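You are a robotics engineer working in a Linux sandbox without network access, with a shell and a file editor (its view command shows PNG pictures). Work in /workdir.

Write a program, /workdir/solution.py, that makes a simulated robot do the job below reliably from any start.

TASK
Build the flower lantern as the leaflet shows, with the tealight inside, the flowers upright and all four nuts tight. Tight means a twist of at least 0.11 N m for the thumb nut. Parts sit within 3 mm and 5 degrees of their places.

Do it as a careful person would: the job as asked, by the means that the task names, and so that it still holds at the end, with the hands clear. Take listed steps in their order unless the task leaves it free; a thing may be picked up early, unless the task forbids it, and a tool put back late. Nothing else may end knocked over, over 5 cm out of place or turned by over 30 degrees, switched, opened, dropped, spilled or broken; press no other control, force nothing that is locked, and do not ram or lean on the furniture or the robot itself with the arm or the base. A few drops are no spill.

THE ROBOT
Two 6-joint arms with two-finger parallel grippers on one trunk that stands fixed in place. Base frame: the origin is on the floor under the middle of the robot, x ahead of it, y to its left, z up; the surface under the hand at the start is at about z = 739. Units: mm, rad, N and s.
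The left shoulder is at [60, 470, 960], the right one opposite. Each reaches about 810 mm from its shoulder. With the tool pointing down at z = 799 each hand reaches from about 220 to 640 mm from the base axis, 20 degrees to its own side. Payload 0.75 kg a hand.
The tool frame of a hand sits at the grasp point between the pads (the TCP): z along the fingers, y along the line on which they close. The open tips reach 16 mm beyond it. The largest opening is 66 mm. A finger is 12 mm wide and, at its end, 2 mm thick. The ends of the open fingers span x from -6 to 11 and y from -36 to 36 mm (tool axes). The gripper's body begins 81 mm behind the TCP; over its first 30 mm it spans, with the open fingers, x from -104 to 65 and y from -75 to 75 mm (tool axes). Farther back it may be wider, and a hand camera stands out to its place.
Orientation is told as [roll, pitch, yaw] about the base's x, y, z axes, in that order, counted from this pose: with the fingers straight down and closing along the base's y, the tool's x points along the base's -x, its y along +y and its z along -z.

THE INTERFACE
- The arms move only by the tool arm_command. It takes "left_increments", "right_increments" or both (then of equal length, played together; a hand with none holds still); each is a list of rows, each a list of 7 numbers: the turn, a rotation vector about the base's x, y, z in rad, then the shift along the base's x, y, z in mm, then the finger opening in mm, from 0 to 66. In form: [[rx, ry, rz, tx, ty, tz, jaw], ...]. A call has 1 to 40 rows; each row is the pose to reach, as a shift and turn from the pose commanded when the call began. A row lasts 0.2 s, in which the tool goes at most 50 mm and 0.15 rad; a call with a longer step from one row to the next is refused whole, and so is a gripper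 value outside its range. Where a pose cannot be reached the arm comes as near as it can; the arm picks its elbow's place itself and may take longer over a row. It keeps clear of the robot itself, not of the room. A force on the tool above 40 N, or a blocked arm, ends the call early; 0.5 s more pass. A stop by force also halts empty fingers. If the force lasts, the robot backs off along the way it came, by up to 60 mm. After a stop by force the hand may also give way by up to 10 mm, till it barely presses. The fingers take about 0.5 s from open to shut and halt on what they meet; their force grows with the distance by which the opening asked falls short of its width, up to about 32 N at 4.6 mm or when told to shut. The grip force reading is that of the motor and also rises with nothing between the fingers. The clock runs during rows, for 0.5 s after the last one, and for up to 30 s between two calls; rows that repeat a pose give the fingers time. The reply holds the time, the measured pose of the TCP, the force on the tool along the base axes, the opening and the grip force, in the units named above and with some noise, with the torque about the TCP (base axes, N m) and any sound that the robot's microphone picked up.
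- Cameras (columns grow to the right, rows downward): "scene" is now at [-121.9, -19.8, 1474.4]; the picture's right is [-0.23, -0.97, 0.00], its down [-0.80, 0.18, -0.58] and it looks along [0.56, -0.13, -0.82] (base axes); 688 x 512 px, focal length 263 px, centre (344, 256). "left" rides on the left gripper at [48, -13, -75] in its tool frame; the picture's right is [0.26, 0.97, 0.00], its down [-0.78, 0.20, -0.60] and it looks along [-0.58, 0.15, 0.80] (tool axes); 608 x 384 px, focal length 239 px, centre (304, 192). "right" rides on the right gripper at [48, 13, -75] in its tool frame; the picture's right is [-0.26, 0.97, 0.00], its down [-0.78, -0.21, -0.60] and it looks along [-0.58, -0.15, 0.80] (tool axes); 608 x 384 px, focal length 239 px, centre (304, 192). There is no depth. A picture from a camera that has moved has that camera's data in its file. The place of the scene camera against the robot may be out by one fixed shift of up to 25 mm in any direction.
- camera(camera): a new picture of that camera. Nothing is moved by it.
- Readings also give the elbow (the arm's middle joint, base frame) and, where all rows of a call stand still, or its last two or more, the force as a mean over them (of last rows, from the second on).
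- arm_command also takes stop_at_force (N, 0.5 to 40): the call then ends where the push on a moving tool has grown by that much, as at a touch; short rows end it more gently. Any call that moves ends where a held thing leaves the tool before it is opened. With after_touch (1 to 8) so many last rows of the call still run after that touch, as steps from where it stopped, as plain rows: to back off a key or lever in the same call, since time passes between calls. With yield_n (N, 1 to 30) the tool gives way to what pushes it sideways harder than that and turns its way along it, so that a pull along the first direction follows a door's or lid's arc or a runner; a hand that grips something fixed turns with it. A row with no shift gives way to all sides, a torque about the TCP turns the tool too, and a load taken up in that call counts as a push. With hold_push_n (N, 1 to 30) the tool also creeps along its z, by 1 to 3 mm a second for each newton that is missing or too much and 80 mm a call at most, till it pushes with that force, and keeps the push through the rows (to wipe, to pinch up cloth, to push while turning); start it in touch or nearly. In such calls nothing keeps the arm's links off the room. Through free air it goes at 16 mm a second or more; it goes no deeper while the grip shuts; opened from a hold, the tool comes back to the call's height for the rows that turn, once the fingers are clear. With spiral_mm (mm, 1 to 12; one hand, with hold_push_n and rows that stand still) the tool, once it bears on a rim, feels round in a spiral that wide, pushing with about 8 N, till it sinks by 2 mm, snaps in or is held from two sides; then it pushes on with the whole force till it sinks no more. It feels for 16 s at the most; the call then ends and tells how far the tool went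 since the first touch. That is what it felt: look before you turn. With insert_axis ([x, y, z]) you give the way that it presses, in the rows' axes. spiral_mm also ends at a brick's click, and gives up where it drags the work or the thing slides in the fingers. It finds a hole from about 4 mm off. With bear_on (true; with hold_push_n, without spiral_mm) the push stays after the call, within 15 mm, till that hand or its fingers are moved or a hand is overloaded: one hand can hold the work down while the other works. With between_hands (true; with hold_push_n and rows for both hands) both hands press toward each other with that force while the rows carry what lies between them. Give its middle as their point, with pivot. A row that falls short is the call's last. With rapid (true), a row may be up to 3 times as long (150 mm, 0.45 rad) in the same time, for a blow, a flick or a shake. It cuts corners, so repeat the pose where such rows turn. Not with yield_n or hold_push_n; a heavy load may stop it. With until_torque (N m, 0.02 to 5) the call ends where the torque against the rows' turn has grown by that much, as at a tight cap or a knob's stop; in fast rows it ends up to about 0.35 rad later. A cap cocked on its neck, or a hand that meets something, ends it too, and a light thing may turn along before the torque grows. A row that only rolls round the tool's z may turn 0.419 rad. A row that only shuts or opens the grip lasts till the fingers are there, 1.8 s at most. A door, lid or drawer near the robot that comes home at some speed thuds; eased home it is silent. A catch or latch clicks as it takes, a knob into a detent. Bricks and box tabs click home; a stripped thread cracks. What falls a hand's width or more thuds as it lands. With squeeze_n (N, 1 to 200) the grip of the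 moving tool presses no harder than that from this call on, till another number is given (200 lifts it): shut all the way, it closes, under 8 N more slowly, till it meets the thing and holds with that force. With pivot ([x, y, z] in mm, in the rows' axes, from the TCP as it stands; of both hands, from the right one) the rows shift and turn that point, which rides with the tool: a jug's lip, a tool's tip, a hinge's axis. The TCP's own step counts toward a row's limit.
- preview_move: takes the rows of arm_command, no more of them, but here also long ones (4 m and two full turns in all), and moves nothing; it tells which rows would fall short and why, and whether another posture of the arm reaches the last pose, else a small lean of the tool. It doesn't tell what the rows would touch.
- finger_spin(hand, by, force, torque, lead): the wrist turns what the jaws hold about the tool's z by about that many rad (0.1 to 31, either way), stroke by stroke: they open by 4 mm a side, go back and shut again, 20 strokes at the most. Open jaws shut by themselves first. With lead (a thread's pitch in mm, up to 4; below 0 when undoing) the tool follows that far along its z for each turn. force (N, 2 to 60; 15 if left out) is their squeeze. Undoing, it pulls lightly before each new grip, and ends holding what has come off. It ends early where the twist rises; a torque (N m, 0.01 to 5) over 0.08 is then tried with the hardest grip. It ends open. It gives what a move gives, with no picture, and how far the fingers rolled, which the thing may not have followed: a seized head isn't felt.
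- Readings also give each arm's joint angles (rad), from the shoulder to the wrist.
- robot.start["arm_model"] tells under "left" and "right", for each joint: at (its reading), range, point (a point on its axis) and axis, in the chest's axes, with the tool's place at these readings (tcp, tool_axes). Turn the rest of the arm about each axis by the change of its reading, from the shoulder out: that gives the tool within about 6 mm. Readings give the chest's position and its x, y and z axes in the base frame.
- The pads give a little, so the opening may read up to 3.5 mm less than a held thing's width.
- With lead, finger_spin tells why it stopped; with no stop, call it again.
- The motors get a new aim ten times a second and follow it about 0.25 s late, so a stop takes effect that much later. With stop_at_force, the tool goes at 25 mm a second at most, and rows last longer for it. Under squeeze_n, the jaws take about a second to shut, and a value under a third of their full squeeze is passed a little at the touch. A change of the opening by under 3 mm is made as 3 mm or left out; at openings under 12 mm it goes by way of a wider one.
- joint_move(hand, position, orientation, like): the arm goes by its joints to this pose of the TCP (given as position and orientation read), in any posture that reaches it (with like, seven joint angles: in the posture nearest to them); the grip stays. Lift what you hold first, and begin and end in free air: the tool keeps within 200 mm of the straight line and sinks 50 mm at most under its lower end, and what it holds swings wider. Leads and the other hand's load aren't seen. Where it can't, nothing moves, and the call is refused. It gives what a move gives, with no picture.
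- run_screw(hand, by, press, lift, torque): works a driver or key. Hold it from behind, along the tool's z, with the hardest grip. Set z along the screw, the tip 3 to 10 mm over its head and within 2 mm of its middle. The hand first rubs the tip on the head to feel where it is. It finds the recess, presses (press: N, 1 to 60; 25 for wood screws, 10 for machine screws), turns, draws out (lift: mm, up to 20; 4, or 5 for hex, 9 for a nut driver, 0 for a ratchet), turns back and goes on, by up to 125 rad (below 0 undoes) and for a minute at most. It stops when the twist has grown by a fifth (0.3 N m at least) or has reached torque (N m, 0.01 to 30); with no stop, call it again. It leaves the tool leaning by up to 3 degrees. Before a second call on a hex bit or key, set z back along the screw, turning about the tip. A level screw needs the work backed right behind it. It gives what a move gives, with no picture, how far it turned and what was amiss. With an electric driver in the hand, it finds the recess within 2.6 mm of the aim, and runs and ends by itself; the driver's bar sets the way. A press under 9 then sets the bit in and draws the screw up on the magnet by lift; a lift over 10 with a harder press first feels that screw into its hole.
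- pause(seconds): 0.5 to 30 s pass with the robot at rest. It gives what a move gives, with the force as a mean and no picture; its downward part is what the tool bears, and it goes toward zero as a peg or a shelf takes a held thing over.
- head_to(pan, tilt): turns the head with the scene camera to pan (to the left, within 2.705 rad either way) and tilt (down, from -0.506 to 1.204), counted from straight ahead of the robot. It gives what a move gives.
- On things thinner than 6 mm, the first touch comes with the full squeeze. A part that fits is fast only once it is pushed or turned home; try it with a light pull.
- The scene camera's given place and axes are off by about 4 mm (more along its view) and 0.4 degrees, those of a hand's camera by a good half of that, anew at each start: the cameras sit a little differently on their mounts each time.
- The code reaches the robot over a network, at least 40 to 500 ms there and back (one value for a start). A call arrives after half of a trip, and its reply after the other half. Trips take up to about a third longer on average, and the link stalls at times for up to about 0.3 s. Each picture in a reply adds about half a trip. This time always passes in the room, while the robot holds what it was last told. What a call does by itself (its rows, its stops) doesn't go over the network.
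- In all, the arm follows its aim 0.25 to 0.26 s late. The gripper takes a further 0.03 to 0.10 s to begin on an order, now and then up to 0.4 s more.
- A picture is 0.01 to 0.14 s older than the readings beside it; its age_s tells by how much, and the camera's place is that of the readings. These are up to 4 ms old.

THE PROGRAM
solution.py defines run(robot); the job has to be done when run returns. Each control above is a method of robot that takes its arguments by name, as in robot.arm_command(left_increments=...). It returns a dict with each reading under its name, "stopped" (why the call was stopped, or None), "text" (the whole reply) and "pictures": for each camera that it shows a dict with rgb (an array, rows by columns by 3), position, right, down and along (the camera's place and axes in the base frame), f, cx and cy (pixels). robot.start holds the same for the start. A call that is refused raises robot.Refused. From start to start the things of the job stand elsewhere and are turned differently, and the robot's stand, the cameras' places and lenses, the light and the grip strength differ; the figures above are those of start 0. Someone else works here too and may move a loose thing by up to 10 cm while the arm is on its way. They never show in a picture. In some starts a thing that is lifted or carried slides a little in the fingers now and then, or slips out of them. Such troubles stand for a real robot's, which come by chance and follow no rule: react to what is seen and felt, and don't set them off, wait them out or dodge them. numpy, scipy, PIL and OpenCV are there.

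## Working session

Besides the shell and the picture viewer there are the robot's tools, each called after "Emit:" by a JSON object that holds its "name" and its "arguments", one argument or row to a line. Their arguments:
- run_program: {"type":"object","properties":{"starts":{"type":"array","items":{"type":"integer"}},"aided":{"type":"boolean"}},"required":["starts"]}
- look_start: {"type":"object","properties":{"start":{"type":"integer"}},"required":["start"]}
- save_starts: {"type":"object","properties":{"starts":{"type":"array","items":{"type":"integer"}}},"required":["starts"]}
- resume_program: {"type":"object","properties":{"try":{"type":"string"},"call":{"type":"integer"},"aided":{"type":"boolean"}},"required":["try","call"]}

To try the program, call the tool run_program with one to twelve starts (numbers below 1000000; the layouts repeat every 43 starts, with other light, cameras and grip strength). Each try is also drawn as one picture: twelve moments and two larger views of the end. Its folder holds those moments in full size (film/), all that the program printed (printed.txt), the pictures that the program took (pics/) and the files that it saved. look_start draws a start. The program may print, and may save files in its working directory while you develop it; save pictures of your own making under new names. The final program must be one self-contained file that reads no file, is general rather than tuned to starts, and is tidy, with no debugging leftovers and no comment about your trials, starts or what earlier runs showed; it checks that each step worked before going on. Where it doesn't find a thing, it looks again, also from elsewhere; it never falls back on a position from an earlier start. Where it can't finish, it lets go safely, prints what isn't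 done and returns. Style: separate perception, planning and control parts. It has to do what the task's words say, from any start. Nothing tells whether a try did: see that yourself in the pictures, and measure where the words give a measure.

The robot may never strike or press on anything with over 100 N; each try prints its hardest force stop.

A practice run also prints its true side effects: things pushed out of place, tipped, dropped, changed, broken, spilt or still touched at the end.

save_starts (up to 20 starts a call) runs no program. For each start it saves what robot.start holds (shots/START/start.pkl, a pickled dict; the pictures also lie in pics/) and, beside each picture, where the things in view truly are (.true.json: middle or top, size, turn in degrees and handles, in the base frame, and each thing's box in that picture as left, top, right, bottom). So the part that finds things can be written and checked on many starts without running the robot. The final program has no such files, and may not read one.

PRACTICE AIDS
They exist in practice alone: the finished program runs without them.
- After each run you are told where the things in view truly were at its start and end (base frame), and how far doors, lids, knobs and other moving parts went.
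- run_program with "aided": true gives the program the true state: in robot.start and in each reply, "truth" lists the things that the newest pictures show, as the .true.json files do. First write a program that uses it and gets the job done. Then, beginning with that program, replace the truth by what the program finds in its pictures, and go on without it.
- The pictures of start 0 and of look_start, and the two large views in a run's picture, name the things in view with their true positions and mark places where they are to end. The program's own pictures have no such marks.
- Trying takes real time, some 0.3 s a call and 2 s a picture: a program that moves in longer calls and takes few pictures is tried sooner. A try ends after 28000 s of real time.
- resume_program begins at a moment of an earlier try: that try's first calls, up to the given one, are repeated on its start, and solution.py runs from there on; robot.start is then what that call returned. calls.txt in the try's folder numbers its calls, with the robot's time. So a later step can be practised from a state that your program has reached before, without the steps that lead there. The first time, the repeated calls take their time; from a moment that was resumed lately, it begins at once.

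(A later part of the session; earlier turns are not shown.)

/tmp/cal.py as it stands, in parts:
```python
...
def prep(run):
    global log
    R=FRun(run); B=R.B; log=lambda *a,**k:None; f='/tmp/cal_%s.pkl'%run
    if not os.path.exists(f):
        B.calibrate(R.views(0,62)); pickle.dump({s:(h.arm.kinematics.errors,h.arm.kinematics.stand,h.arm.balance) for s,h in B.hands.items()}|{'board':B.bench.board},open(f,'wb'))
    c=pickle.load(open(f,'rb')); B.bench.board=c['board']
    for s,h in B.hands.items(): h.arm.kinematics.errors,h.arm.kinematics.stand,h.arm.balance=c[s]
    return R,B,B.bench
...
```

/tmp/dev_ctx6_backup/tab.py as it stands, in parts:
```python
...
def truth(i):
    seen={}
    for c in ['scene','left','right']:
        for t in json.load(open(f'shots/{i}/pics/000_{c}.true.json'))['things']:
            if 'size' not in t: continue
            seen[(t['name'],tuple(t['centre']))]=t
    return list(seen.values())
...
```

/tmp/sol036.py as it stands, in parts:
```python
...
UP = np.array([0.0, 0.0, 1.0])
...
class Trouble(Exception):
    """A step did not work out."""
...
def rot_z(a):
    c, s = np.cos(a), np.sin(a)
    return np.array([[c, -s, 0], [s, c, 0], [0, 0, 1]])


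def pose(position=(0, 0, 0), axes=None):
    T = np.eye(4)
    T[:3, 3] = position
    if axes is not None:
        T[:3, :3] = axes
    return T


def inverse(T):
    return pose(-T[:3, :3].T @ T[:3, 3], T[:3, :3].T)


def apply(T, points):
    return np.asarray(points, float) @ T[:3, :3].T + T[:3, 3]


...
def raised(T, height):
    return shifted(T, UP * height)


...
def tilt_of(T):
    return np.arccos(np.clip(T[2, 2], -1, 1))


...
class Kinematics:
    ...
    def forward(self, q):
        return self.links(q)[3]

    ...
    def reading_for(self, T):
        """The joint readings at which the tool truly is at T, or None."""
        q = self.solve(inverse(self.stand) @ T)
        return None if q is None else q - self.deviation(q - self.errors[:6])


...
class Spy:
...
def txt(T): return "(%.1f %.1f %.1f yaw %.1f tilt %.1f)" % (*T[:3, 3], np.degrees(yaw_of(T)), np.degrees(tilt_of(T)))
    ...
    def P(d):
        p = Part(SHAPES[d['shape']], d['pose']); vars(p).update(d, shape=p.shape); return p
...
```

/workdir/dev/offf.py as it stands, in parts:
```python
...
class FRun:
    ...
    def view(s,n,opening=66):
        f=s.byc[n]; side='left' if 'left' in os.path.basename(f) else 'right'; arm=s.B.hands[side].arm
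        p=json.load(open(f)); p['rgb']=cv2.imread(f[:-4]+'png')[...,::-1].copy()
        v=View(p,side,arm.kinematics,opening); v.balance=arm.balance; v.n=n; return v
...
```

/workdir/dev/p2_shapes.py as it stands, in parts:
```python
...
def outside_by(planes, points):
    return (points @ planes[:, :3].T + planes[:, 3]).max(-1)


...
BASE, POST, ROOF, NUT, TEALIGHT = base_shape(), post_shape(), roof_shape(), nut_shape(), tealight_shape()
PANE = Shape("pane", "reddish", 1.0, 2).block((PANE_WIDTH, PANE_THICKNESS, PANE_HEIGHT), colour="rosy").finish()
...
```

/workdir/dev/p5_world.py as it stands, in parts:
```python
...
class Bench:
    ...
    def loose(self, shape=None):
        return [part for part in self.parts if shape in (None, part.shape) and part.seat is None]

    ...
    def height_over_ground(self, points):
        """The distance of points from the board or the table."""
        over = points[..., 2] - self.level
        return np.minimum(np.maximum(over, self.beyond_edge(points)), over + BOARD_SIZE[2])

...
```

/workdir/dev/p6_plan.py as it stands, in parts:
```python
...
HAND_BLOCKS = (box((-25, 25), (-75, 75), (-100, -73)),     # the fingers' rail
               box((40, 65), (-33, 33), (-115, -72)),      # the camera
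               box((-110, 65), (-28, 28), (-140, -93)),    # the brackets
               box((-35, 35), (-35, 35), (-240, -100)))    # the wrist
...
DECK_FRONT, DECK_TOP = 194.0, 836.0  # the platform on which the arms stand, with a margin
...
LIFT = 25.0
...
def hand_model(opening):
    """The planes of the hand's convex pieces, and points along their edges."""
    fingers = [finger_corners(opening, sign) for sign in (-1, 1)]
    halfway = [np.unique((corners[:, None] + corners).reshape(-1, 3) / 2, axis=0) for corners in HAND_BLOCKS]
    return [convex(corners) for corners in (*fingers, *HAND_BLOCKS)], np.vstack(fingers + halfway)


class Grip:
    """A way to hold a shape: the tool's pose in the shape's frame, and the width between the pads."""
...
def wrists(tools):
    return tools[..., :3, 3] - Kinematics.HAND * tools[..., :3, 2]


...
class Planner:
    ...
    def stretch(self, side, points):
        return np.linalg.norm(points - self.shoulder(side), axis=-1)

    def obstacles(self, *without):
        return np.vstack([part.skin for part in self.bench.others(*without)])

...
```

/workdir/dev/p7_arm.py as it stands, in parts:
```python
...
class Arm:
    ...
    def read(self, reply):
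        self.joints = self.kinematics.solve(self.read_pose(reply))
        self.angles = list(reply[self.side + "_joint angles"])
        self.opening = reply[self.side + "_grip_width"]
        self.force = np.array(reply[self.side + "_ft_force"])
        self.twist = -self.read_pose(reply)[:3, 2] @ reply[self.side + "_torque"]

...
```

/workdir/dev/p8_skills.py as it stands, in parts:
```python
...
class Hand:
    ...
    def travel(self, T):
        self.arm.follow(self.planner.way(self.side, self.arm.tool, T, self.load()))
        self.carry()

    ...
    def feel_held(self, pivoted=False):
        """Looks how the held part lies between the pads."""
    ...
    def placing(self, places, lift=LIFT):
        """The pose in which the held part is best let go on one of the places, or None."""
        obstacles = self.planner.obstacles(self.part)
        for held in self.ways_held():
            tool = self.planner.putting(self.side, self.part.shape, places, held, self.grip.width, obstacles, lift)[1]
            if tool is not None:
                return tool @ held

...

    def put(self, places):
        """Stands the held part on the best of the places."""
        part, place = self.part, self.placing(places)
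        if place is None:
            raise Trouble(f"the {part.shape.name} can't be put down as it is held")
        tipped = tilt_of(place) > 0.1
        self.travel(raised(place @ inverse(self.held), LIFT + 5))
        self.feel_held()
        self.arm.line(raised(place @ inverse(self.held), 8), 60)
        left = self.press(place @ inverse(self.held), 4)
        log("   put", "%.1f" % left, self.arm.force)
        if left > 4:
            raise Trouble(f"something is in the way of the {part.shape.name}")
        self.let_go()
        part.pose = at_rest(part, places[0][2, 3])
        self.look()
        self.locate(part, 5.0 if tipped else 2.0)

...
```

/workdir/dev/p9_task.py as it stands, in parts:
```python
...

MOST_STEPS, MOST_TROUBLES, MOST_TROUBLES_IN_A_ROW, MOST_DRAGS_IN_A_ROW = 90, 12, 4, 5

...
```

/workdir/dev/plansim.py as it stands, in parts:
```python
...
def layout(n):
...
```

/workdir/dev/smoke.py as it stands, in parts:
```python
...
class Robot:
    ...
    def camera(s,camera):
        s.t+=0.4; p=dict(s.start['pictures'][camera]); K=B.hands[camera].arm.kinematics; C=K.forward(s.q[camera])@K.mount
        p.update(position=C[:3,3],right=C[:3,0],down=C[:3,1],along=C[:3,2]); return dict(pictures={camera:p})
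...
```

```bash
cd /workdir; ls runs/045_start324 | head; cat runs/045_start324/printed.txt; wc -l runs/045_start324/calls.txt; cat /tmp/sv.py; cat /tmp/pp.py
```

```text
calls.txt
film
film.png
pics
printed.txt
solution.py
Trouble: the grip missed the nut.
Trouble: the grip missed the nut.
Trouble: the right arm was stopped: stopped in row 5 (right hand): the force on the tool passed its limit at 40 N (the readings are from after the stop); the commanded pose is now the measured one.
The lantern is built.
1156 runs/045_start324/calls.txt
import sys
# first call of every survey: 13 + 13 pictures, each after a single travel
for run in sys.argv[1:]:
    L=[l.split() for l in open(f'/workdir/runs/{run}/calls.txt') if l.split() and l.split()[0].isdigit()]
    s=''.join('c' if l[-1]=='camera' else 'a' for l in L)
    import re
    print(run,[(int(L[m.start()][0]),int(L[m.end()-1][0])) for m in re.finditer(r'(?:a{1,3}c){22,}',s)])
import sys,glob,os,cv2,numpy as np
run=sys.argv[1]; a,b=int(sys.argv[2]),int(sys.argv[3]); d='/workdir/runs/'+run
cams=[int(l.split()[0]) for l in open(d+'/calls.txt') if l.split()[-1]=='camera']
pics=sorted((int(os.path.basename(f).split('_')[0]),os.path.getmtime(f),f) for f in glob.glob(d+'/pics/*.png') if not os.path.basename(f).startswith('000_'))
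ims=[]
for n,p in zip(cams,pics):
    if a<=n<=b:
        im=cv2.imread(p[2]); im=((im/255.)**0.7*255).astype(np.uint8); im=cv2.resize(im,(426,269),interpolation=cv2.INTER_AREA); cv2.putText(im,str(n)+' '+os.path.basename(p[2]),(4,16),0,0.5,(0,255,255),1); ims.append(im)
while len(ims)%3: ims.append(np.zeros_like(ims[0]))
cv2.imwrite(sys.argv[4] if len(sys.argv)>4 else '/tmp/o.png',np.vstack([np.hstack(ims[k:k+3]) for k in range(0,len(ims),3)]))
```

View /workdir/runs/045_start324/film.png

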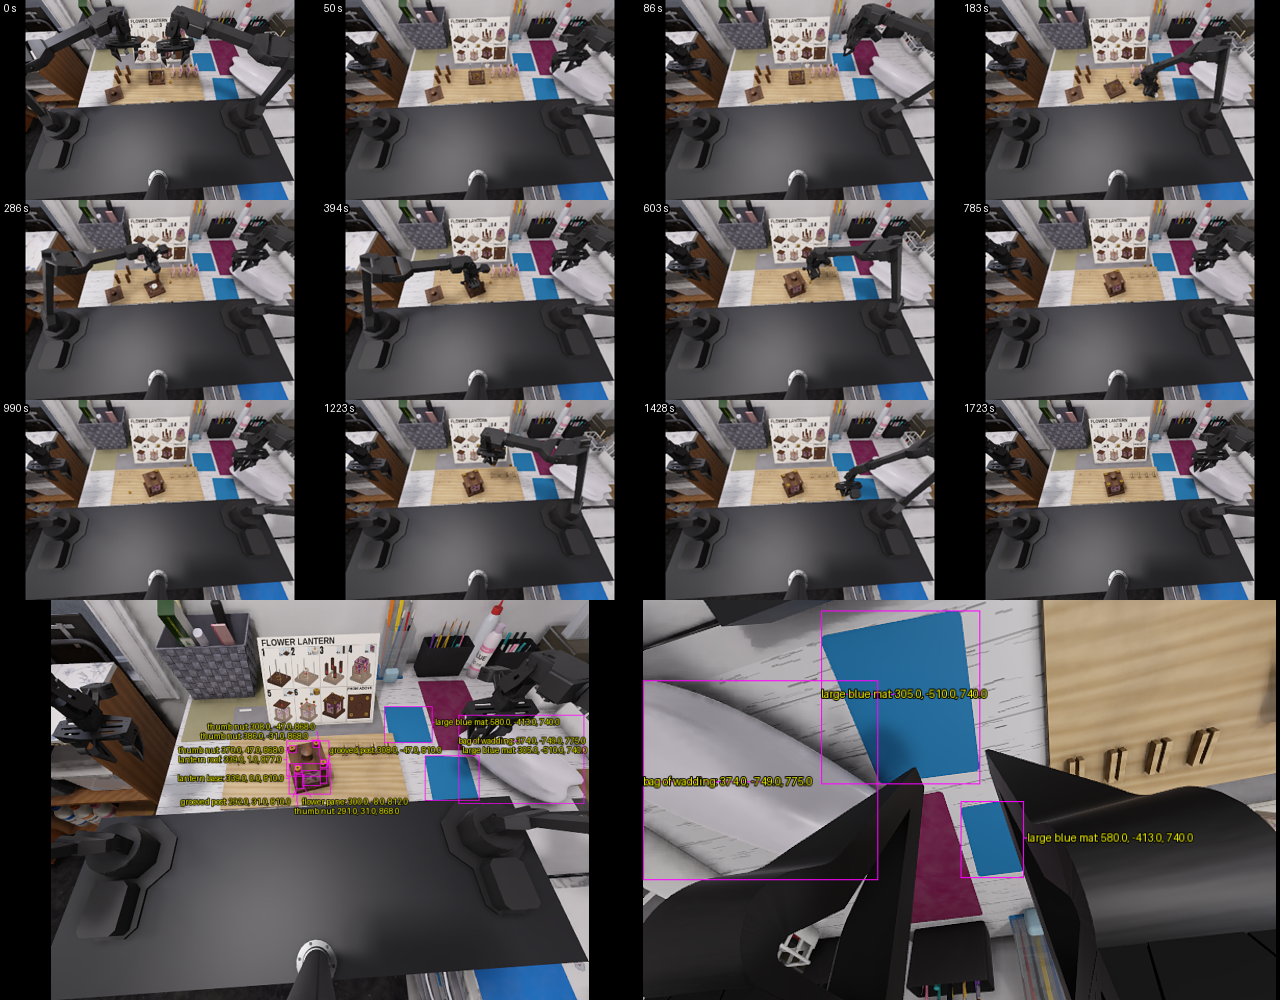

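```bash
cd /workdir; export OMP_NUM_THREADS=1 OPENBLAS_NUM_THREADS=1; python3 /tmp/sv.py 045_start324; head -3 runs/045_start324/calls.txt
```

```text
045_start324 [(7, 64), (504, 561), (569, 626), (755, 812)]
1 0.8 s joint_move
2 1.7 s joint_move
3 2.6 s arm_command
```

```bash
cd /workdir; export OMP_NUM_THREADS=1 OPENBLAS_NUM_THREADS=1; sed -n '490,508p;560,572p;740,757p' runs/045_start324/calls.txt | tr '\n' ';'; python3 /tmp/pp.py 045_start324 480 506 /tmp/a.png; python3 /tmp/pp.py 045_start324 558 660 /tmp/b.png;  python3 /tmp/pp.py 045_start324 725 756 /tmp/c.png
```

```text
490 716.5 s arm_command;491 717.4 s arm_command;492 718.5 s arm_command;493 720.4 s arm_command;494 720.6 s camera;495 730.6 s arm_command;496 730.8 s camera;497 732.5 s arm_command;498 733.9 s arm_command;499 735.0 s arm_command;500 735.9 s arm_command;501 736.8 s arm_command;502 737.7 s arm_command;503 738.8 s arm_command;504 742.7 s arm_command;505 745.5 s arm_command;506 747.4 s arm_command;507 747.6 s camera;508 749.4 s arm_command;560 842.9 s arm_command;561 843.1 s camera;562 844.8 s arm_command;563 846.3 s arm_command;564 847.4 s arm_command;565 848.3 s arm_command;566 849.1 s arm_command;567 850.0 s arm_command;568 851.1 s arm_command;569 855.0 s arm_command;570 857.9 s arm_command;571 859.9 s arm_command;572 860.1 s camera;740 1129.1 s arm_command;741 1130.0 s arm_command;742 1130.9 s arm_command;743 1131.8 s arm_command;744 1132.8 s arm_command;745 1133.0 s camera;746 1134.8 s arm_command;747 1135.0 s camera;748 1141.8 s arm_command;749 1142.0 s camera;750 1144.4 s arm_command;751 1145.3 s joint_move;752 1146.2 s arm_command;753 1147.0 s arm_command;754 1147.9 s arm_command;755 1152.0 s arm_command;756 1154.9 s arm_command;757 1156.6 s arm_command;
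```

View /tmp/a.png

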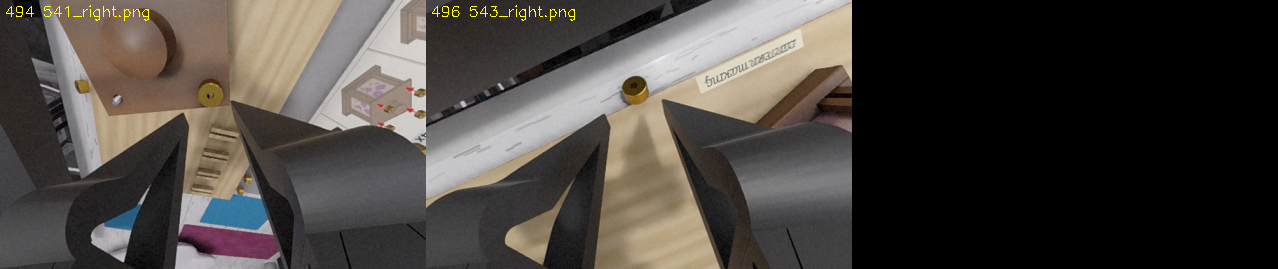

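View /tmp/c.png

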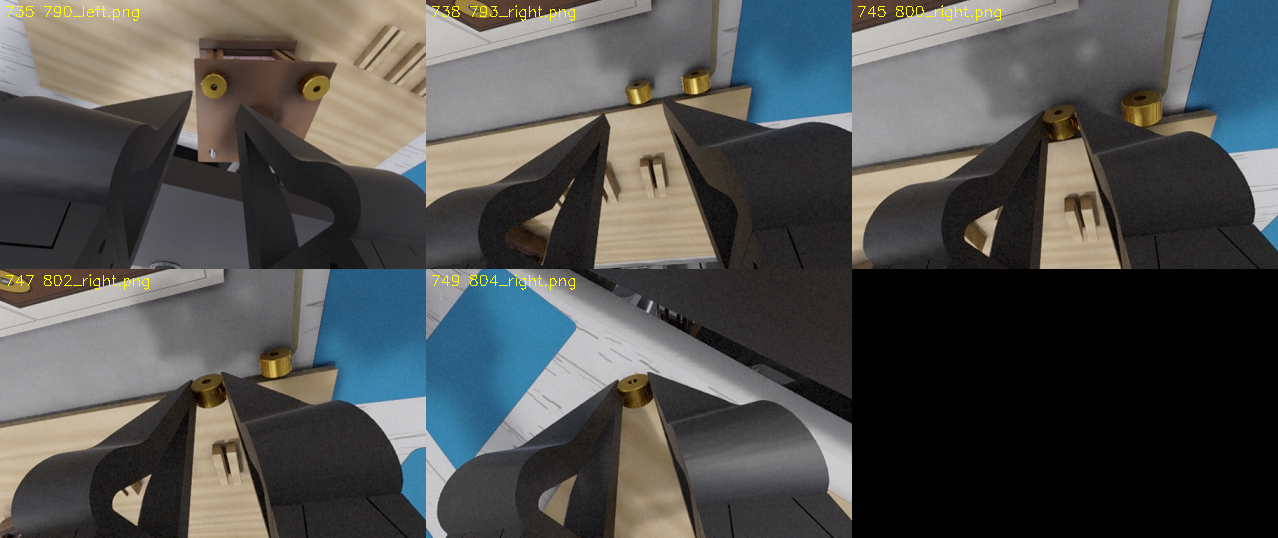

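```bash
cd /workdir; cat /tmp/cal.py; cat dev/offf.py; ls shots | tr '\n' ' ' | tail -c 300
```

```text
exec(open('/workdir/dev/offf.py').read())
def prep(run):
    global log
    R=FRun(run); B=R.B; log=lambda *a,**k:None; f='/tmp/cal_%s.pkl'%run
    if not os.path.exists(f):
        B.calibrate(R.views(0,62)); pickle.dump({s:(h.arm.kinematics.errors,h.arm.kinematics.stand,h.arm.balance) for s,h in B.hands.items()}|{'board':B.bench.board},open(f,'wb'))
    c=pickle.load(open(f,'rb')); B.bench.board=c['board']
    for s,h in B.hands.items(): h.arm.kinematics.errors,h.arm.kinematics.stand,h.arm.balance=c[s]
    return R,B,B.bench
def complete(bench,T,shapes=(POST,PANE,ROOF)):
    bench.base.pose=T
    for sh in shapes:
        for k in range(len(SEATS[sh])):
            p=Part(sh,bench.seat_pose(sh,k)); p.seat=k; bench.parts.append(p)
def sheet(ims,n=4,out='/tmp/o.png'):
    ims=list(ims)
    while len(ims)%n: ims.append(0*ims[0])
    cv2.imwrite(out,np.vstack([np.hstack(ims[k:k+n]) for k in range(0,len(ims),n)]))
# offline replay of the perception of a FINAL-build run (no logs): needs shots/START/start.pkl
exec(open('/workdir/dev/lib.py').read())
import json,re
debug=lambda *a,**k:None
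class Rob: pass
class FRun:
    def __init__(s,run):
        s.dir='/workdir/runs/'+run; n=run.split('start')[1]
        r=Rob(); r.start=pickle.load(open('/workdir/shots/%s/start.pkl'%n,'rb')); s.B=Builder(r)
        s.cams=[int(l.split()[0]) for l in open(s.dir+'/calls.txt') if l.split()[-1]=='camera']
        pics=sorted((int(os.path.basename(f).split('_')[0]),os.path.getmtime(f),f) for f in glob.glob(s.dir+'/pics/*.json') if 'true' not in f and not os.path.basename(f).startswith('000_'))
        assert len(pics)==len(s.cams),(len(pics),len(s.cams))
        s.byc=dict(zip(s.cams,[p[2] for p in pics]))
    def view(s,n,opening=66):
        f=s.byc[n]; side='left' if 'left' in os.path.basename(f) else 'right'; arm=s.B.hands[side].arm
        p=json.load(open(f)); p['rgb']=cv2.imread(f[:-4]+'png')[...,::-1].copy()
        v=View(p,side,arm.kinematics,opening); v.balance=arm.balance; v.n=n; return v
    def views(s,a,b): return [s.view(n) for n in s.cams if a<=n<=b]
def crop(v,c,r=45,size=400,text=None):
    p,d=v.project(np.array(c,float)); rp=r*v.f/d; s=size/2/rp; M=np.array([[s,0,size/2-p[0]*s],[0,s,size/2-p[1]*s]])
    im=cv2.warpAffine(v.rgb[...,::-1].copy(),M,(size,size),flags=cv2.INTER_CUBIC); im=((im/255.)**0.6*255).astype(np.uint8)
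    cv2.putText(im,text or str(v.n),(4,16),0,0.55,(0,255,255),2); return im
0 1 10 11 12 13 14 15 16 17 18 19 2 20 21 22 23 24 25 26 27 28 29 3 30 300 301 304 305 308 309 31 313 314 318 319 32 321 322 33 34 35 36 37 38 39 4 40 41 42 43 44 45 5 6 7 8 9 
```

Emit:
{"name": "save_starts", "arguments": {
  "starts": [324,325,326,327,328,329,330,331,332,333,334,335]
}}

```text
shots/324: start.pkl, pics/000_scene.true.json, pics/000_right.true.json, pics/000_left.true.json
shots/325: start.pkl, pics/000_scene.true.json, pics/000_right.true.json, pics/000_left.true.json
shots/326: start.pkl, pics/000_scene.true.json, pics/000_right.true.json, pics/000_left.true.json
shots/327: start.pkl, pics/000_scene.true.json, pics/000_right.true.json, pics/000_left.true.json
shots/328: start.pkl, pics/000_scene.true.json, pics/000_right.true.json, pics/000_left.true.json
shots/329: start.pkl, pics/000_scene.true.json, pics/000_right.true.json, pics/000_left.true.json
shots/330: start.pkl, pics/000_scene.true.json, pics/000_right.true.json, pics/000_left.true.json
shots/331: start.pkl, pics/000_scene.true.json, pics/000_right.true.json, pics/000_left.true.json
shots/332: start.pkl, pics/000_scene.true.json, pics/000_right.true.json, pics/000_left.true.json
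shots/333: start.pkl, pics/000_scene.true.json, pics/000_right.true.json, pics/000_left.true.json
shots/334: start.pkl, pics/000_scene.true.json, pics/000_right.true.json, pics/000_left.true.json
shots/335: start.pkl, pics/000_scene.true.json, pics/000_right.true.json, pics/000_left.true.json
```

```bash
cd /workdir; export OMP_NUM_THREADS=1 OPENBLAS_NUM_THREADS=1; cat > /tmp/a324.py <<'E'
exec(open('/tmp/cal.py').read())
R,B,bench=prep('045_start324')
print('board',txt(bench.board))
K=B.hands['right'].arm.kinematics
for n in (496,561,738,745,747,749):
    v=R.view(n,17); T=v.tool
    print(n,txt(T),'z',T[:3,2].round(2),'x',T[:3,0].round(2),'q',K.reading_for(T).round(2))
T=R.view(749,17).tool
for dz in (0,-10,-20,-30):
    Tz=raised(T,dz); pts=apply(Tz,hand_model(27)[1]); Tr=K.forward(K.reading_for(Tz)); pr=apply(Tr,hand_model(27)[1])
    low=pts[pts[:,2]<DECK_TOP+10]; lowr=pr[pr[:,2]<DECK_TOP+10]
    print(dz,'min x true',low[:,0].min().round(),'read',lowr[:,0].min().round(),'min z of body',apply(Tz,np.vstack(HAND_BLOCKS))[:,2].min().round(), 'tip',apply(Tz,(0,0,16)).round())
    for b in HAND_BLOCKS: 
        c=apply(Tz,b); print('     ',c[c[:,2].argmin()].round())
E
python3 /tmp/a324.py
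```

```text
board (369.35 -21.21 749.58 yaw -0.22 tilt 0.00)
496 (231.85 -127.28 801.96 yaw -58.13 tilt 156.22) z [-0.34  0.22 -0.92] x [-0.92  0.11  0.37] q [0.89 0.44 1.97 0.57 0.83 0.67]
561 (231.21 -126.82 801.25 yaw -45.61 tilt 157.82) z [-0.33  0.18 -0.93] x [-0.92  0.17  0.36] q [0.91 0.45 1.94 0.52 0.85 0.78]
738 (527.90 -251.98 805.53 yaw 176.26 tilt 176.60) z [ 0.06 -0.   -1.  ] x [1.   0.06 0.06] q [ 0.44  0.71  1.35 -0.02  0.99 -2.72]
745 (529.54 -253.90 760.88 yaw 164.74 tilt 176.79) z [ 0.06 -0.01 -1.  ] x [1.   0.05 0.06] q [ 0.44  0.8   1.35 -0.02  0.91 -2.71]
747 (529.84 -254.20 785.24 yaw 164.08 tilt 176.77) z [ 0.06 -0.01 -1.  ] x [1.   0.06 0.06] q [ 0.44  0.75  1.35 -0.02  0.96 -2.72]
749 (241.50 -312.50 800.38 yaw 44.22 tilt 135.31) z [-0.5  -0.49 -0.71] x [-0.51 -0.5   0.7 ] q [ 0.74  0.54  1.97 -0.01  1.37 -0.01]
0 min x true 219.0 read 222.0 min z of body 789.0 tip [ 233. -320.  789.]
      [ 343. -318.  835.]
      [ 281. -321.  880.]
      [ 364. -232.  789.]
      [ 334. -271.  847.]
-10 min x true 219.0 read 222.0 min z of body 779.0 tip [ 233. -320.  779.]
      [ 343. -318.  825.]
      [ 281. -321.  870.]
      [ 364. -232.  779.]
      [ 334. -271.  837.]
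-20 min x true 219.0 read 222.0 min z of body 769.0 tip [ 233. -320.  769.]
      [ 343. -318.  815.]
      [ 281. -321.  860.]
      [ 364. -232.  769.]
      [ 334. -271.  827.]
-30 min x true 213.0 read 216.0 min z of body 759.0 tip [ 233. -320.  759.]
      [ 343. -318.  805.]
      [ 281. -321.  850.]
      [ 364. -232.  759.]
      [ 334. -271.  817.]
```

```bash
cd /workdir; cat > solution.py <<'E'
def run(robot):
    print(robot.start["text"])
    robot.head_to(pan=-0.65, tilt=1.0)
    robot.camera(camera="scene")
    robot.camera(camera="right")
    r = robot.pause(seconds=1)
    print(r["text"])
E
```

```text
(no output)
```

Emit:
{"name": "resume_program", "arguments": {
  "try": "045_start324",
  "call": 750
}}

```text
start 324: the program ran to its end; ended at 1148 s after 4 calls; force stops 1, the hardest at 40 N; side effects: ln nut2 is still touched; picture: runs/047_start324/film.png
truly, at the start (base frame, mm): lantern base middle [425.0, -20.0, 810.0], turned -90.0 degrees; battery tealight middle [540.0, -110.0, 765.0], turned -177.0 degrees; lantern roof middle [305.0, 281.0, 771.0], turned 19.0 degrees; grooved post middle [475.0, 255.0, 796.0], turned -90.0 degrees; flower pane middle [445.0, -140.0, 793.0], turned 0.0 degrees; grooved post middle [475.0, 183.0, 796.0], turned -90.0 degrees; flower pane middle [445.0, -196.0, 793.0], turned 0.0 degrees; grooved post middle [400.0, 255.0, 796.0], turned -90.0 degrees; flower pane middle [445.0, -252.0, 793.0], turned 0.0 degrees; grooved post middle [400.0, 183.0, 796.0], turned -90.0 degrees; flower pane middle [445.0, -308.0, 793.0], turned 0.0 degrees; thumb nut middle [217.0, -113.0, 750.0], turned 86.0 degrees; thumb nut middle [380.0, -118.0, 756.0], turned 48.0 degrees;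 thumb nut middle [538.0, -252.0, 751.0], turned -89.0 degrees; thumb nut middle [538.0, -297.0, 751.0], turned -84.0 degrees; lantern making board middle [375.0, -20.0, 752.0], turned -90.0 degrees
truly, at the end (base frame, mm): lantern base middle [342.0, 7.0, 810.0], turned -71.0 degrees; lantern roof middle [342.0, 8.0, 877.0], turned 19.0 degrees; grooved post middle [393.0, -17.0, 810.0], turned -160.0 degrees; flower pane middle [354.0, -31.0, 812.0], turned 19.0 degrees; grooved post middle [317.0, -43.0, 810.0], turned -160.0 degrees; flower pane middle [304.0, -6.0, 812.0], turned 109.0 degrees; grooved post middle [366.0, 58.0, 810.0], turned -162.0 degrees; grooved post middle [291.0, 32.0, 810.0], turned -160.0 degrees; thumb nut middle [366.0, 58.0, 868.0], turned 119.0 degrees; thumb nut middle [392.0, -17.0, 868.0], turned -37.0 degrees; thumb nut middle [242.0, -317.0, 790.0], turned 71.0 degrees; large blue mat middle [305.0, -510.0, 740.0], turned 174.0 degrees; lantern making board middle [375.0, -19.0, 752.0], turned -90.0 degrees; large blue mat middle [580.0, -413.0, 740.0], turned 177.0 degrees; grey silicone mat middle [479.0, -3.0, 741.0], turned 180.0 degrees; grey parts tray middle [60.0, -670.0, 645.0], turned 180.0 degrees
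t: 1144.4
left_position: [261.2, 437.3, 1001.8]
left_orientation: [-0.026, -0.03, -0.024]
left_ft_force: [0.0, -0.3, -0.4]
left_torque: [-0.03, -0.18, 0.0]
left_grip_width: 28.0
left_grasp_force: 0.0
left_joint angles: [0.14, -0.524, 0.0, 2.255, 0.023, 1.379, 0.11]
left_elbow: [-38.0, 483.8, 1250.1]
right_position: [244.8, -306.3, 789.3]
right_orientation: [-0.012, 1.033, 0.745]
right_ft_force: [-0.1, 1.5, 6.8]
right_torque: [0.58, -0.67, 0.13]
right_grip_width: 17.1
right_grasp_force: 33.3
right_joint angles: [0.74, 0.752, 0.0, 1.785, -0.017, 1.639, -0.005]
right_elbow: [243.9, -302.9, 1137.9]
right joints allow a turn about the tool's z of: [2.967, -2.967]
chest position: [-0.2, -0.0, 960.0]
chest axes: [[1.0, 0.0, 0.0002], [0.0, 1.0, 0.0], [-0.0002, 0.0, 1.0]]
head pan, tilt: [-0.066, 1.1]
stops so far: 1, the hardest at 40 N
stopped in row 5 (right hand): the force on the tool passed its limit at 40 N (the readings are from after the stop); the commanded pose is now the measured one
t: 1148.2
left_position: [261.2, 437.3, 1002.0]
left_orientation: [-0.026, -0.03, -0.024]
left_ft_force: [-0.8, -0.3, -1.0]
left_mean force: [-0.06, 0.15, -0.51]
left_torque: [0.0, -0.08, -0.01]
left_grip_width: 28.0
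left_grasp_force: 0.0
left_joint angles: [0.14, -0.524, 0.0, 2.255, 0.023, 1.379, 0.11]
left_elbow: [-38.0, 483.8, 1250.1]
right_position: [244.5, -306.5, 789.3]
right_orientation: [-0.012, 1.033, 0.745]
right_ft_force: [1.9, 2.0, -1.2]
right_mean force: [2.6, 2.21, -1.78]
right_torque: [-0.08, 0.09, 0.03]
right_grip_width: 17.1
right_grasp_force: 32.9
right_joint angles: [0.74, 0.75, 0.0, 1.789, -0.017, 1.635, -0.005]
right_elbow: [242.9, -302.9, 1139.0]
chest position: [-0.0, -0.0, 960.0]
chest axes: [[1.0, 0.0, 0.0], [0.0, 1.0, 0.0], [0.0, 0.0, 1.0]]
head pan, tilt: [-0.648, 0.998]
stops so far: 1, the hardest at 40 N
```

```bash
cd /workdir; cp keep044/solution.py .; ls -t runs | head -2
```

```text
047_start324
045_start324
```

```bash
cd /workdir; export OMP_NUM_THREADS=1 OPENBLAS_NUM_THREADS=1; python3 - <<'E'
from dev.sub import sub
sub('p8_skills.py','''    def put(self, places):
        """Stands the held part on the best of the places."""
        part, place = self.part, self.placing(places)
        if place is None:
            raise Trouble(f"the {part.shape.name} can't be put down as it is held")
        tipped = tilt_of(place) > 0.1
        self.travel(raised(place @ inverse(self.held), LIFT + 5))
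        self.feel_held()
''','''    def hold_over(self, places):
        """Brings the held part over the best of the places, planning anew if it is then seen to lie otherwise
        between the pads; returns the pose in which it is to be let go."""
        for _ in range(3):
            place, before = self.placing(places), self.held
            if place is None:
                break
            self.travel(raised(place @ inverse(self.held), LIFT + 5))
            self.feel_held()
            if self.held[:3, 2] @ before[:3, 2] > np.cos(0.1):
                return place
        raise Trouble(f"the {self.part.shape.name} can't be put down as it is held")

    def put(self, places):
        """Stands the held part on the best of the places."""
        part, place = self.part, self.hold_over(places)
        tipped = tilt_of(place) > 0.1
''')
E
python3 - <<'E'
import cv2,glob,os,numpy as np
d='/workdir/runs/045_start324'
cams=[int(l.split()[0]) for l in open(d+'/calls.txt') if l.split()[-1]=='camera']
print([c for c in cams if 555<c<680])
E
python3 /tmp/pp.py 045_start324 620 665 /tmp/b.png
```

```text
[556, 558, 561, 572, 574, 576, 578, 580, 582, 584, 586, 588, 590, 592, 594, 596, 599, 601, 603, 605, 607, 609, 611, 613, 615, 617, 619, 621, 623, 626, 632, 634, 637, 643, 646, 656, 658, 660, 662, 664, 666, 671, 673, 675]
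```

View /tmp/b.png

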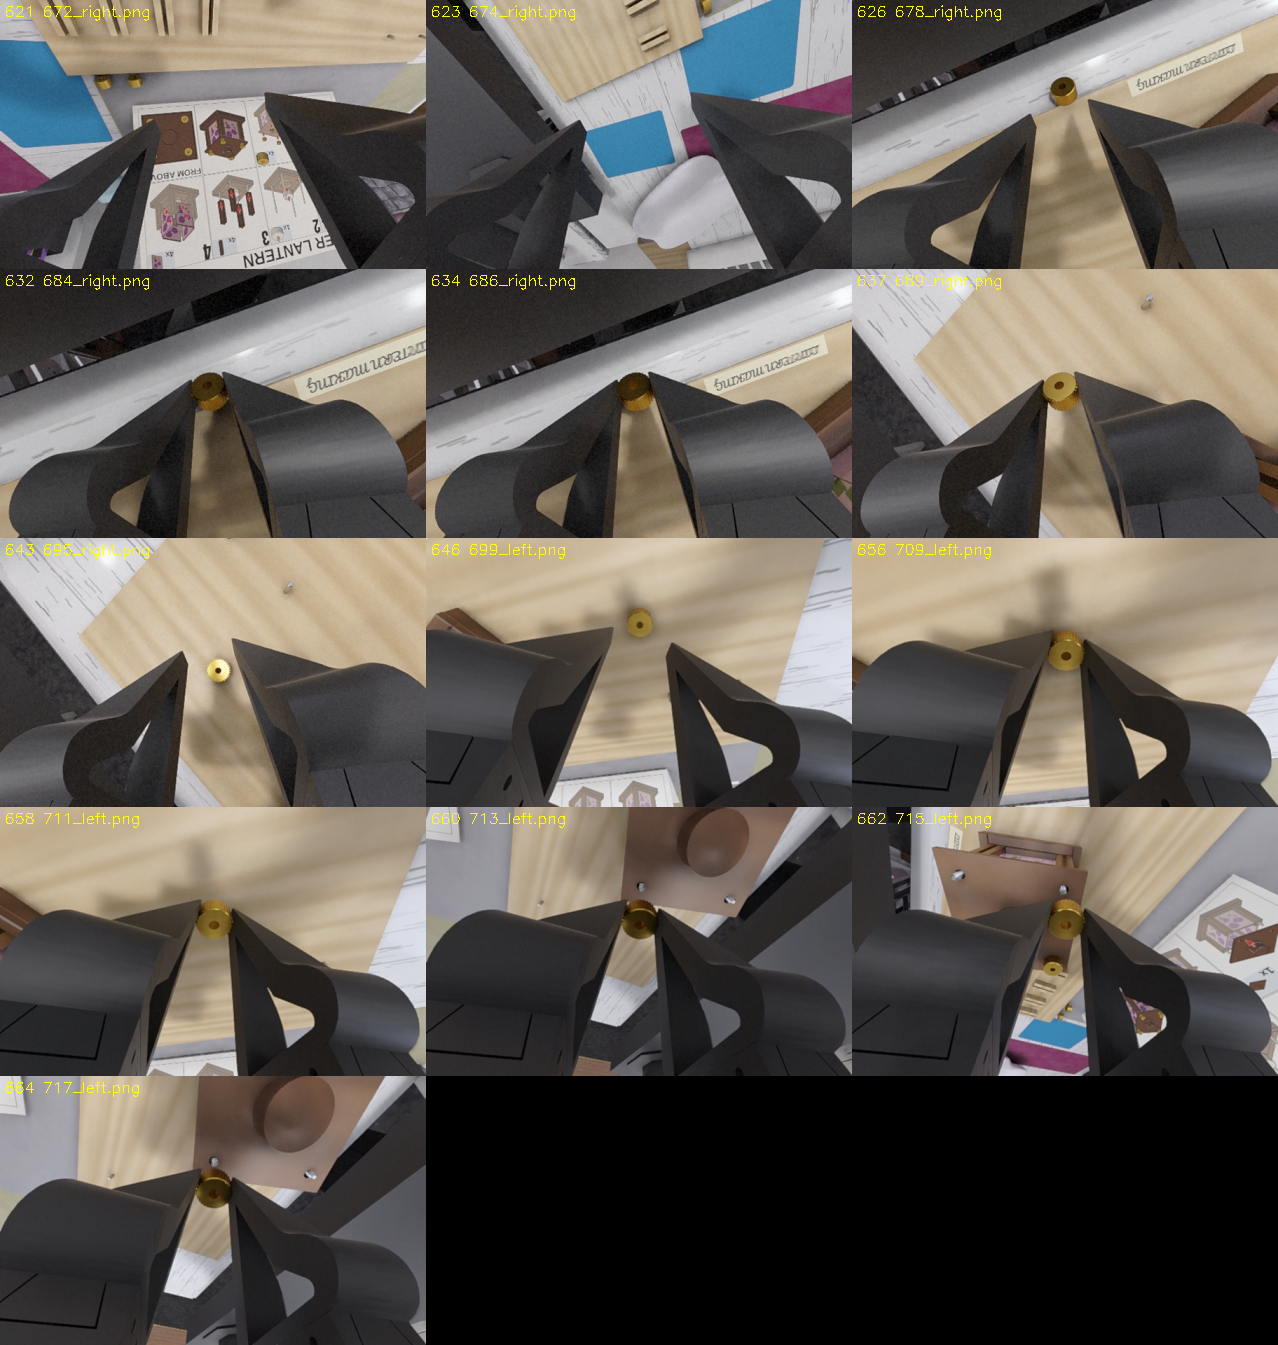

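```bash
cd /workdir; export OMP_NUM_THREADS=1 OPENBLAS_NUM_THREADS=1; python3 - <<'E'
from dev.sub import sub
sub('p9_task.py',"= 90, 12, 4, 5","= 100, 16, 6, 5")
E
timeout 300 python3 dev/plansim.py 28 -m 2>&1 | tail; python3 - <<'E'
import sys; sys.path.insert(0,'/workdir/dev')
from tab import truth
for t in truth(28): print(t['name'],t['centre'],t['yaw'],t['tilt'])
E
ls /tmp/map*; ls shots/28/pics
```

```text
28 (475,30) (525,30) r:nut(0,0) r:DRAG(406,10,-39) l:DRAG(444,67,-38) l:DRAG(462,86,-6) l:DRAG(402,8,-5) r:DRAG(400,-52,31) !!!! no place for the lantern lets the hands build in the tealight
      (625.58 -105.00 751.94 yaw 0.00 tilt 29.00) takes 0 alone 6 rough [('r', -90), ('r', 90)] UNDONE 30s
lantern base [525.0, 30.0, 810.0] -90.0 0
battery tealight [634.0, -105.0, 767.0] 33.0 29
lantern roof [359.0, 224.0, 771.0] 171.0 0
grooved post [575.0, 305.0, 796.0] -90.0 0
flower pane [545.0, -90.0, 793.0] 0.0 2
grooved post [575.0, 233.0, 796.0] -90.0 0
flower pane [545.0, -146.0, 793.0] 0.0 2
grooved post [500.0, 305.0, 796.0] -90.0 0
flower pane [545.0, -202.0, 793.0] 0.0 2
grooved post [500.0, 233.0, 796.0] -90.0 0
flower pane [545.0, -258.0, 793.0] 0.0 2
thumb nut [362.0, -16.0, 756.0] 162.0 0
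thumb nut [611.0, 66.0, 757.0] -131.0 0
thumb nut [477.0, -284.0, 756.0] -77.0 0
thumb nut [362.0, -269.0, 756.0] -84.0 0
/tmp/map-m.png
/tmp/map1.png
/tmp/map2.png
/tmp/map23.png
/tmp/map28.png
/tmp/map42.png
000_left.json
000_left.png
000_left.true.json
000_right.json
000_right.png
000_right.true.json
000_scene.json
000_scene.png
000_scene.true.json
```

View /workdir/shots/329/pics/000_scene.png

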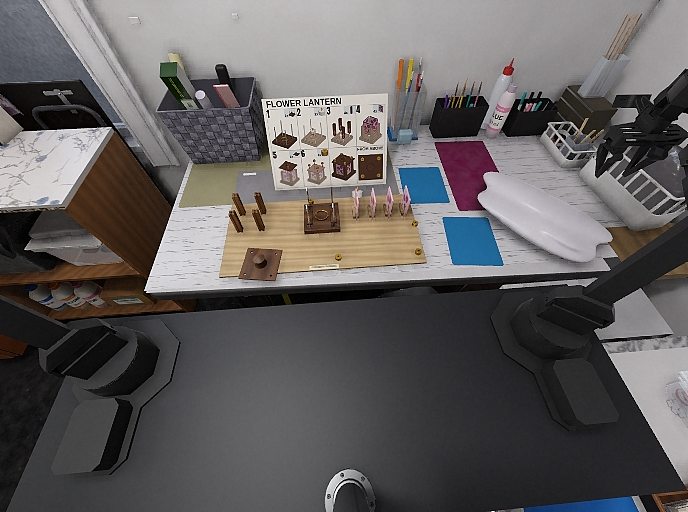

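```bash
cd /workdir; export OMP_NUM_THREADS=1 OPENBLAS_NUM_THREADS=1; sed -n 1,140p dev/p2_shapes.py | grep -n "=" | sed -n 1,200p | grep -i "PANE\|TEAL\|NUT\|symm\|HAND\|FINGER" ; grep -n "def symmetries" -A10 dev/p2_shapes.py; grep -n "HAND\b\|UPPER\|FORE" dev/p1_basics.py | head; grep -n "def finger_corners" -A10 dev/*.py | head -14; grep -n "^TEALIGHT\|^PANE" -A2 dev/p2_shapes.py
```

```text
134:PANE_WIDTH, PANE_THICKNESS, PANE_HEIGHT = 68.0, 4.0, 85.0
136:NUT_RADIUS, NUT_HEIGHT, NUT_BORE, NUT_COUNTERSINK = 10.0, 11.5, 2.75, 3.5
137:TEALIGHT_RADIUS, TEALIGHT_HEIGHT = 19.0, 19.5
186:def symmetries(shape, upright=False):
187-    """The poses at which a shape looks as it does at the origin."""
188-    count = shape.turns or 24
189-    turns = [standing(0, 0, 0, k * 2 * np.pi / count) for k in range(count)]
190-    if shape is POST and not upright:
191-        turns += [pose(UP * shape.height, rot_x(np.pi)) @ turn for turn in turns]
192-    return np.array(turns)
193-
194-
195-# Cuts through a finger: z, the two ends in x, and its inner and outer face from the pad's plane.
196-FINGER_CUTS = ((16, -1, 6, 0, 2), (0, -8, 11, 1, 11), (-20, -16, 17, 2, 19), (-48, -29, 27, 5, 24), (-75, -22, 22, 5, 24))
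130:    UPPER_ARM = np.array([59.55, 0.0, 300.0])
131:    FOREARM = 300.0
132:    HAND = 199.7
148:        elbow = self.shoulder + R @ self.UPPER_ARM
150:        wrist = elbow + fore[:, 0] * self.FOREARM
153:        return elbow, wrist, axes, pose(wrist + hand[:, 0] * self.HAND, hand @ rot_x(q[5]) @ self.WRIST_TO_TOOL)
165:        w = T[:3, 3] - T[:3, 2] * self.HAND - self.shoulder
166:        out, distance, upper = np.hypot(w[0], w[1]), np.linalg.norm(w), np.linalg.norm(self.UPPER_ARM)
167:        cosine = (upper ** 2 + distance ** 2 - self.FOREARM ** 2) / (2 * upper * distance)
172:        waist, shoulder = np.arctan2(w[1], w[0]), lean - np.arctan2(self.UPPER_ARM[0], self.UPPER_ARM[2])
dev/p2_shapes.py:201:def finger_corners(opening, sign):
dev/p2_shapes.py-202-    return np.vstack([box((x0, x1), sign * (opening / 2 + np.array([inner, outer])), (z,))
dev/p2_shapes.py-203-                      for z, x0, x1, inner, outer in FINGER_CUTS])
134:PANE_WIDTH, PANE_THICKNESS, PANE_HEIGHT = 68.0, 4.0, 85.0
135-ROOF_SIDE, ROOF_PLATE, KNOB_RADIUS = 112.0, 5.0, 15.0
136-NUT_RADIUS, NUT_HEIGHT, NUT_BORE, NUT_COUNTERSINK = 10.0, 11.5, 2.75, 3.5
137:TEALIGHT_RADIUS, TEALIGHT_HEIGHT = 19.0, 19.5
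138-BOARD_SIZE = np.array([300.0, 640.0, 11.0])
139-
--
180:PANE = Shape("pane", "reddish", 1.0, 2).block((PANE_WIDTH, PANE_THICKNESS, PANE_HEIGHT), colour="rosy").finish()
181-ROD_TIP = Shape("rod", "white", 0.6, 0).drum(2.3, 5, rims=False).circle(2.3, UP * 5, UP).finish()
182-BOARD = Shape("board", "tan", 8.0, 2).block(BOARD_SIZE).finish()
```

```bash
cd /workdir; export OMP_NUM_THREADS=1 OPENBLAS_NUM_THREADS=1; grep -n "TEALIGHT = " -A3 dev/p2_shapes.py; cat > /tmp/l28.py <<'E'
import sys; sys.argv=['x']; __name__='m'
exec(open('/workdir/dev/plansim.py').read())
B=layout(28); b=B.bench; P=B.planner
tl=b.loose(TEALIGHT)[0]; print(txt(tl.pose),tl.middle)
panes=b.loose(PANE)
def clear(T,op,obst):
    solids,corners=hand_model(round(op)); c=apply(T,corners); pts=apply(inverse(T),obst)
    return min(outside_by(pl,pts).min() for pl in solids), b.height_over_ground(c).min(), c[:,0].max()
obst=P.obstacles(tl); obst=obst[np.linalg.norm(obst-tl.middle,axis=1)<300]
for name,h,w,op in (('body',15,38,50),('flame',28,7,22)):
  res=[]
  for depth in (11,13):
    for t in np.radians(np.arange(-90,91,5)):
      g=Grip(UP*h,(1.5,0,depth),w,t)
      for yaw in np.arange(0,2*np.pi,np.pi/36):
        T=tl.pose@pose(axes=rot_z(yaw))@g.tool
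        s=P.stretch('right',wrists(T))
        if s>602 or T[2,2]>-0.3: continue
        c=clear(T,op,obst)
        res.append((round(c[0],1),round(c[1],1),round(c[2]),round(s),depth,round(np.degrees(t)),round(np.degrees(yaw)),T[:3,2].round(2).tolist(),T[:3,0].round(2).tolist()))
  res=[r for r in res if r[1]>0.5]; res.sort(key=lambda r:-r[0])
  print(name,len(res))
  for r in res[:8]: print('  ',r)
  print('  within 592:'); 
  for r in [r for r in res if r[3]<=592][:6]: print('  ',r)
E
timeout 500 python3 /tmp/l28.py
```

```text
179:BASE, POST, ROOF, NUT, TEALIGHT = base_shape(), post_shape(), roof_shape(), nut_shape(), tealight_shape()
180-PANE = Shape("pane", "reddish", 1.0, 2).block((PANE_WIDTH, PANE_THICKNESS, PANE_HEIGHT), colour="rosy").finish()
181-ROD_TIP = Shape("rod", "white", 0.6, 0).drum(2.3, 5, rims=False).circle(2.3, UP * 5, UP).finish()
182-BOARD = Shape("board", "tan", 8.0, 2).block(BOARD_SIZE).finish()
(625.58 -105.00 751.94 yaw 0.00 tilt 29.00) [ 634. -105.  767.]
body 316
   (np.float64(-3.6), np.float64(9.7), 655, 593, 13, -55, 185, [0.44, 0.07, -0.9], [0.9, 0.05, 0.44])
   (np.float64(-5.6), np.float64(9.7), 656, 594, 11, -55, 185, [0.44, 0.07, -0.9], [0.9, 0.05, 0.44])
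   (np.float64(-7.2), np.float64(15.3), 676, 588, 13, -50, 205, [0.3, 0.32, -0.9], [0.88, 0.27, 0.39])
   (np.float64(-7.4), np.float64(10.4), 667, 601, 13, -50, 190, [0.35, 0.13, -0.93], [0.93, 0.11, 0.36])
   (np.float64(-7.5), np.float64(9.7), 646, 580, 13, -60, 185, [0.51, 0.08, -0.86], [0.86, 0.04, 0.52])
   (np.float64(-7.7), np.float64(13.5), 676, 589, 11, -50, 205, [0.3, 0.32, -0.9], [0.88, 0.27, 0.39])
   (np.float64(-8.1), np.float64(14.0), 673, 591, 13, -50, 200, [0.32, 0.26, -0.91], [0.9, 0.22, 0.38])
   (np.float64(-8.2), np.float64(12.2), 670, 595, 13, -50, 195, [0.34, 0.2, -0.92], [0.91, 0.17, 0.37])
  within 592:
   (np.float64(-7.2), np.float64(15.3), 676, 588, 13, -50, 205, [0.3, 0.32, -0.9], [0.88, 0.27, 0.39])
   (np.float64(-7.5), np.float64(9.7), 646, 580, 13, -60, 185, [0.51, 0.08, -0.86], [0.86, 0.04, 0.52])
   (np.float64(-7.7), np.float64(13.5), 676, 589, 11, -50, 205, [0.3, 0.32, -0.9], [0.88, 0.27, 0.39])
   (np.float64(-8.1), np.float64(14.0), 673, 591, 13, -50, 200, [0.32, 0.26, -0.91], [0.9, 0.22, 0.38])
   (np.float64(-9.5), np.float64(10.2), 647, 581, 11, -60, 185, [0.51, 0.08, -0.86], [0.86, 0.04, 0.52])
   (np.float64(-9.5), np.float64(13.7), 715, 590, 13, 50, 35, [0.24, 0.44, -0.87], [-0.83, -0.37, -0.41])
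flame 367
   (np.float64(0.4), np.float64(19.7), 682, 594, 13, -50, 205, [0.3, 0.32, -0.9], [0.88, 0.27, 0.39])
   (np.float64(0.3), np.float64(20.2), 679, 597, 13, -50, 200, [0.32, 0.26, -0.91], [0.9, 0.22, 0.38])
   (np.float64(0.2), np.float64(20.7), 676, 601, 13, -50, 195, [0.34, 0.2, -0.92], [0.91, 0.17, 0.37])
   (np.float64(-0.6), np.float64(18.3), 725, 601, 11, 50, 45, [0.16, 0.54, -0.82], [-0.77, -0.45, -0.45])
   (np.float64(-0.6), np.float64(18.0), 725, 601, 13, 50, 45, [0.16, 0.54, -0.82], [-0.77, -0.45, -0.45])
   (np.float64(-0.8), np.float64(18.2), 683, 595, 11, -50, 205, [0.3, 0.32, -0.9], [0.88, 0.27, 0.39])
   (np.float64(-1.7), np.float64(18.4), 680, 597, 11, -50, 200, [0.32, 0.26, -0.91], [0.9, 0.22, 0.38])
   (np.float64(-1.8), np.float64(18.9), 677, 601, 11, -50, 195, [0.34, 0.2, -0.92], [0.91, 0.17, 0.37])
  within 592:
   (np.float64(-4.6), np.float64(19.9), 653, 585, 11, -60, 185, [0.51, 0.08, -0.86], [0.86, 0.04, 0.52])
   (np.float64(-5.1), np.float64(21.6), 652, 584, 13, -60, 185, [0.51, 0.08, -0.86], [0.86, 0.04, 0.52])
   (np.float64(-7.3), np.float64(19.6), 674, 578, 13, -55, 205, [0.37, 0.35, -0.86], [0.85, 0.24, 0.46])
   (np.float64(-7.5), np.float64(18.3), 675, 579, 11, -55, 205, [0.37, 0.35, -0.86], [0.85, 0.24, 0.46])
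   (np.float64(-7.5), np.float64(21.2), 664, 591, 13, -55, 190, [0.43, 0.14, -0.89], [0.89, 0.1, 0.44])
   (np.float64(-8.3), np.float64(20.0), 647, 573, 11, -65, 185, [0.58, 0.08, -0.81], [0.81, 0.04, 0.59])
```

```bash
cd /workdir; ls runs/047_start324/pics runs/047_start324/film; python3 - <<'E'
import cv2,numpy as np,glob
a=cv2.imread('/workdir/start0/pics/000_scene.png'); print(a.shape)
fs=sorted(glob.glob('/workdir/runs/047_start324/pics/*scene.png')); b=cv2.imread(fs[-1])
g=lambda im:((im/255.)**0.55*255).astype(np.uint8)
cv2.imwrite('/tmp/o.png',np.vstack([cv2.resize(g(a[40:230,130:450]),None,fx=4,fy=4,interpolation=cv2.INTER_CUBIC),cv2.resize(g(b[130:320,190:510]),None,fx=4,fy=4,interpolation=cv2.INTER_CUBIC)]))
E
```

```text
runs/047_start324/film:
00_0s.png
01_37s.png
02_74s.png
03_147s.png
04_204s.png
05_286s.png
06_394s.png
07_542s.png
08_746s.png
09_889s.png
10_1045s.png
11_1148s.png

runs/047_start324/pics:
808_scene.json
808_scene.png
809_right.json
809_right.png
(512, 688, 3)
```

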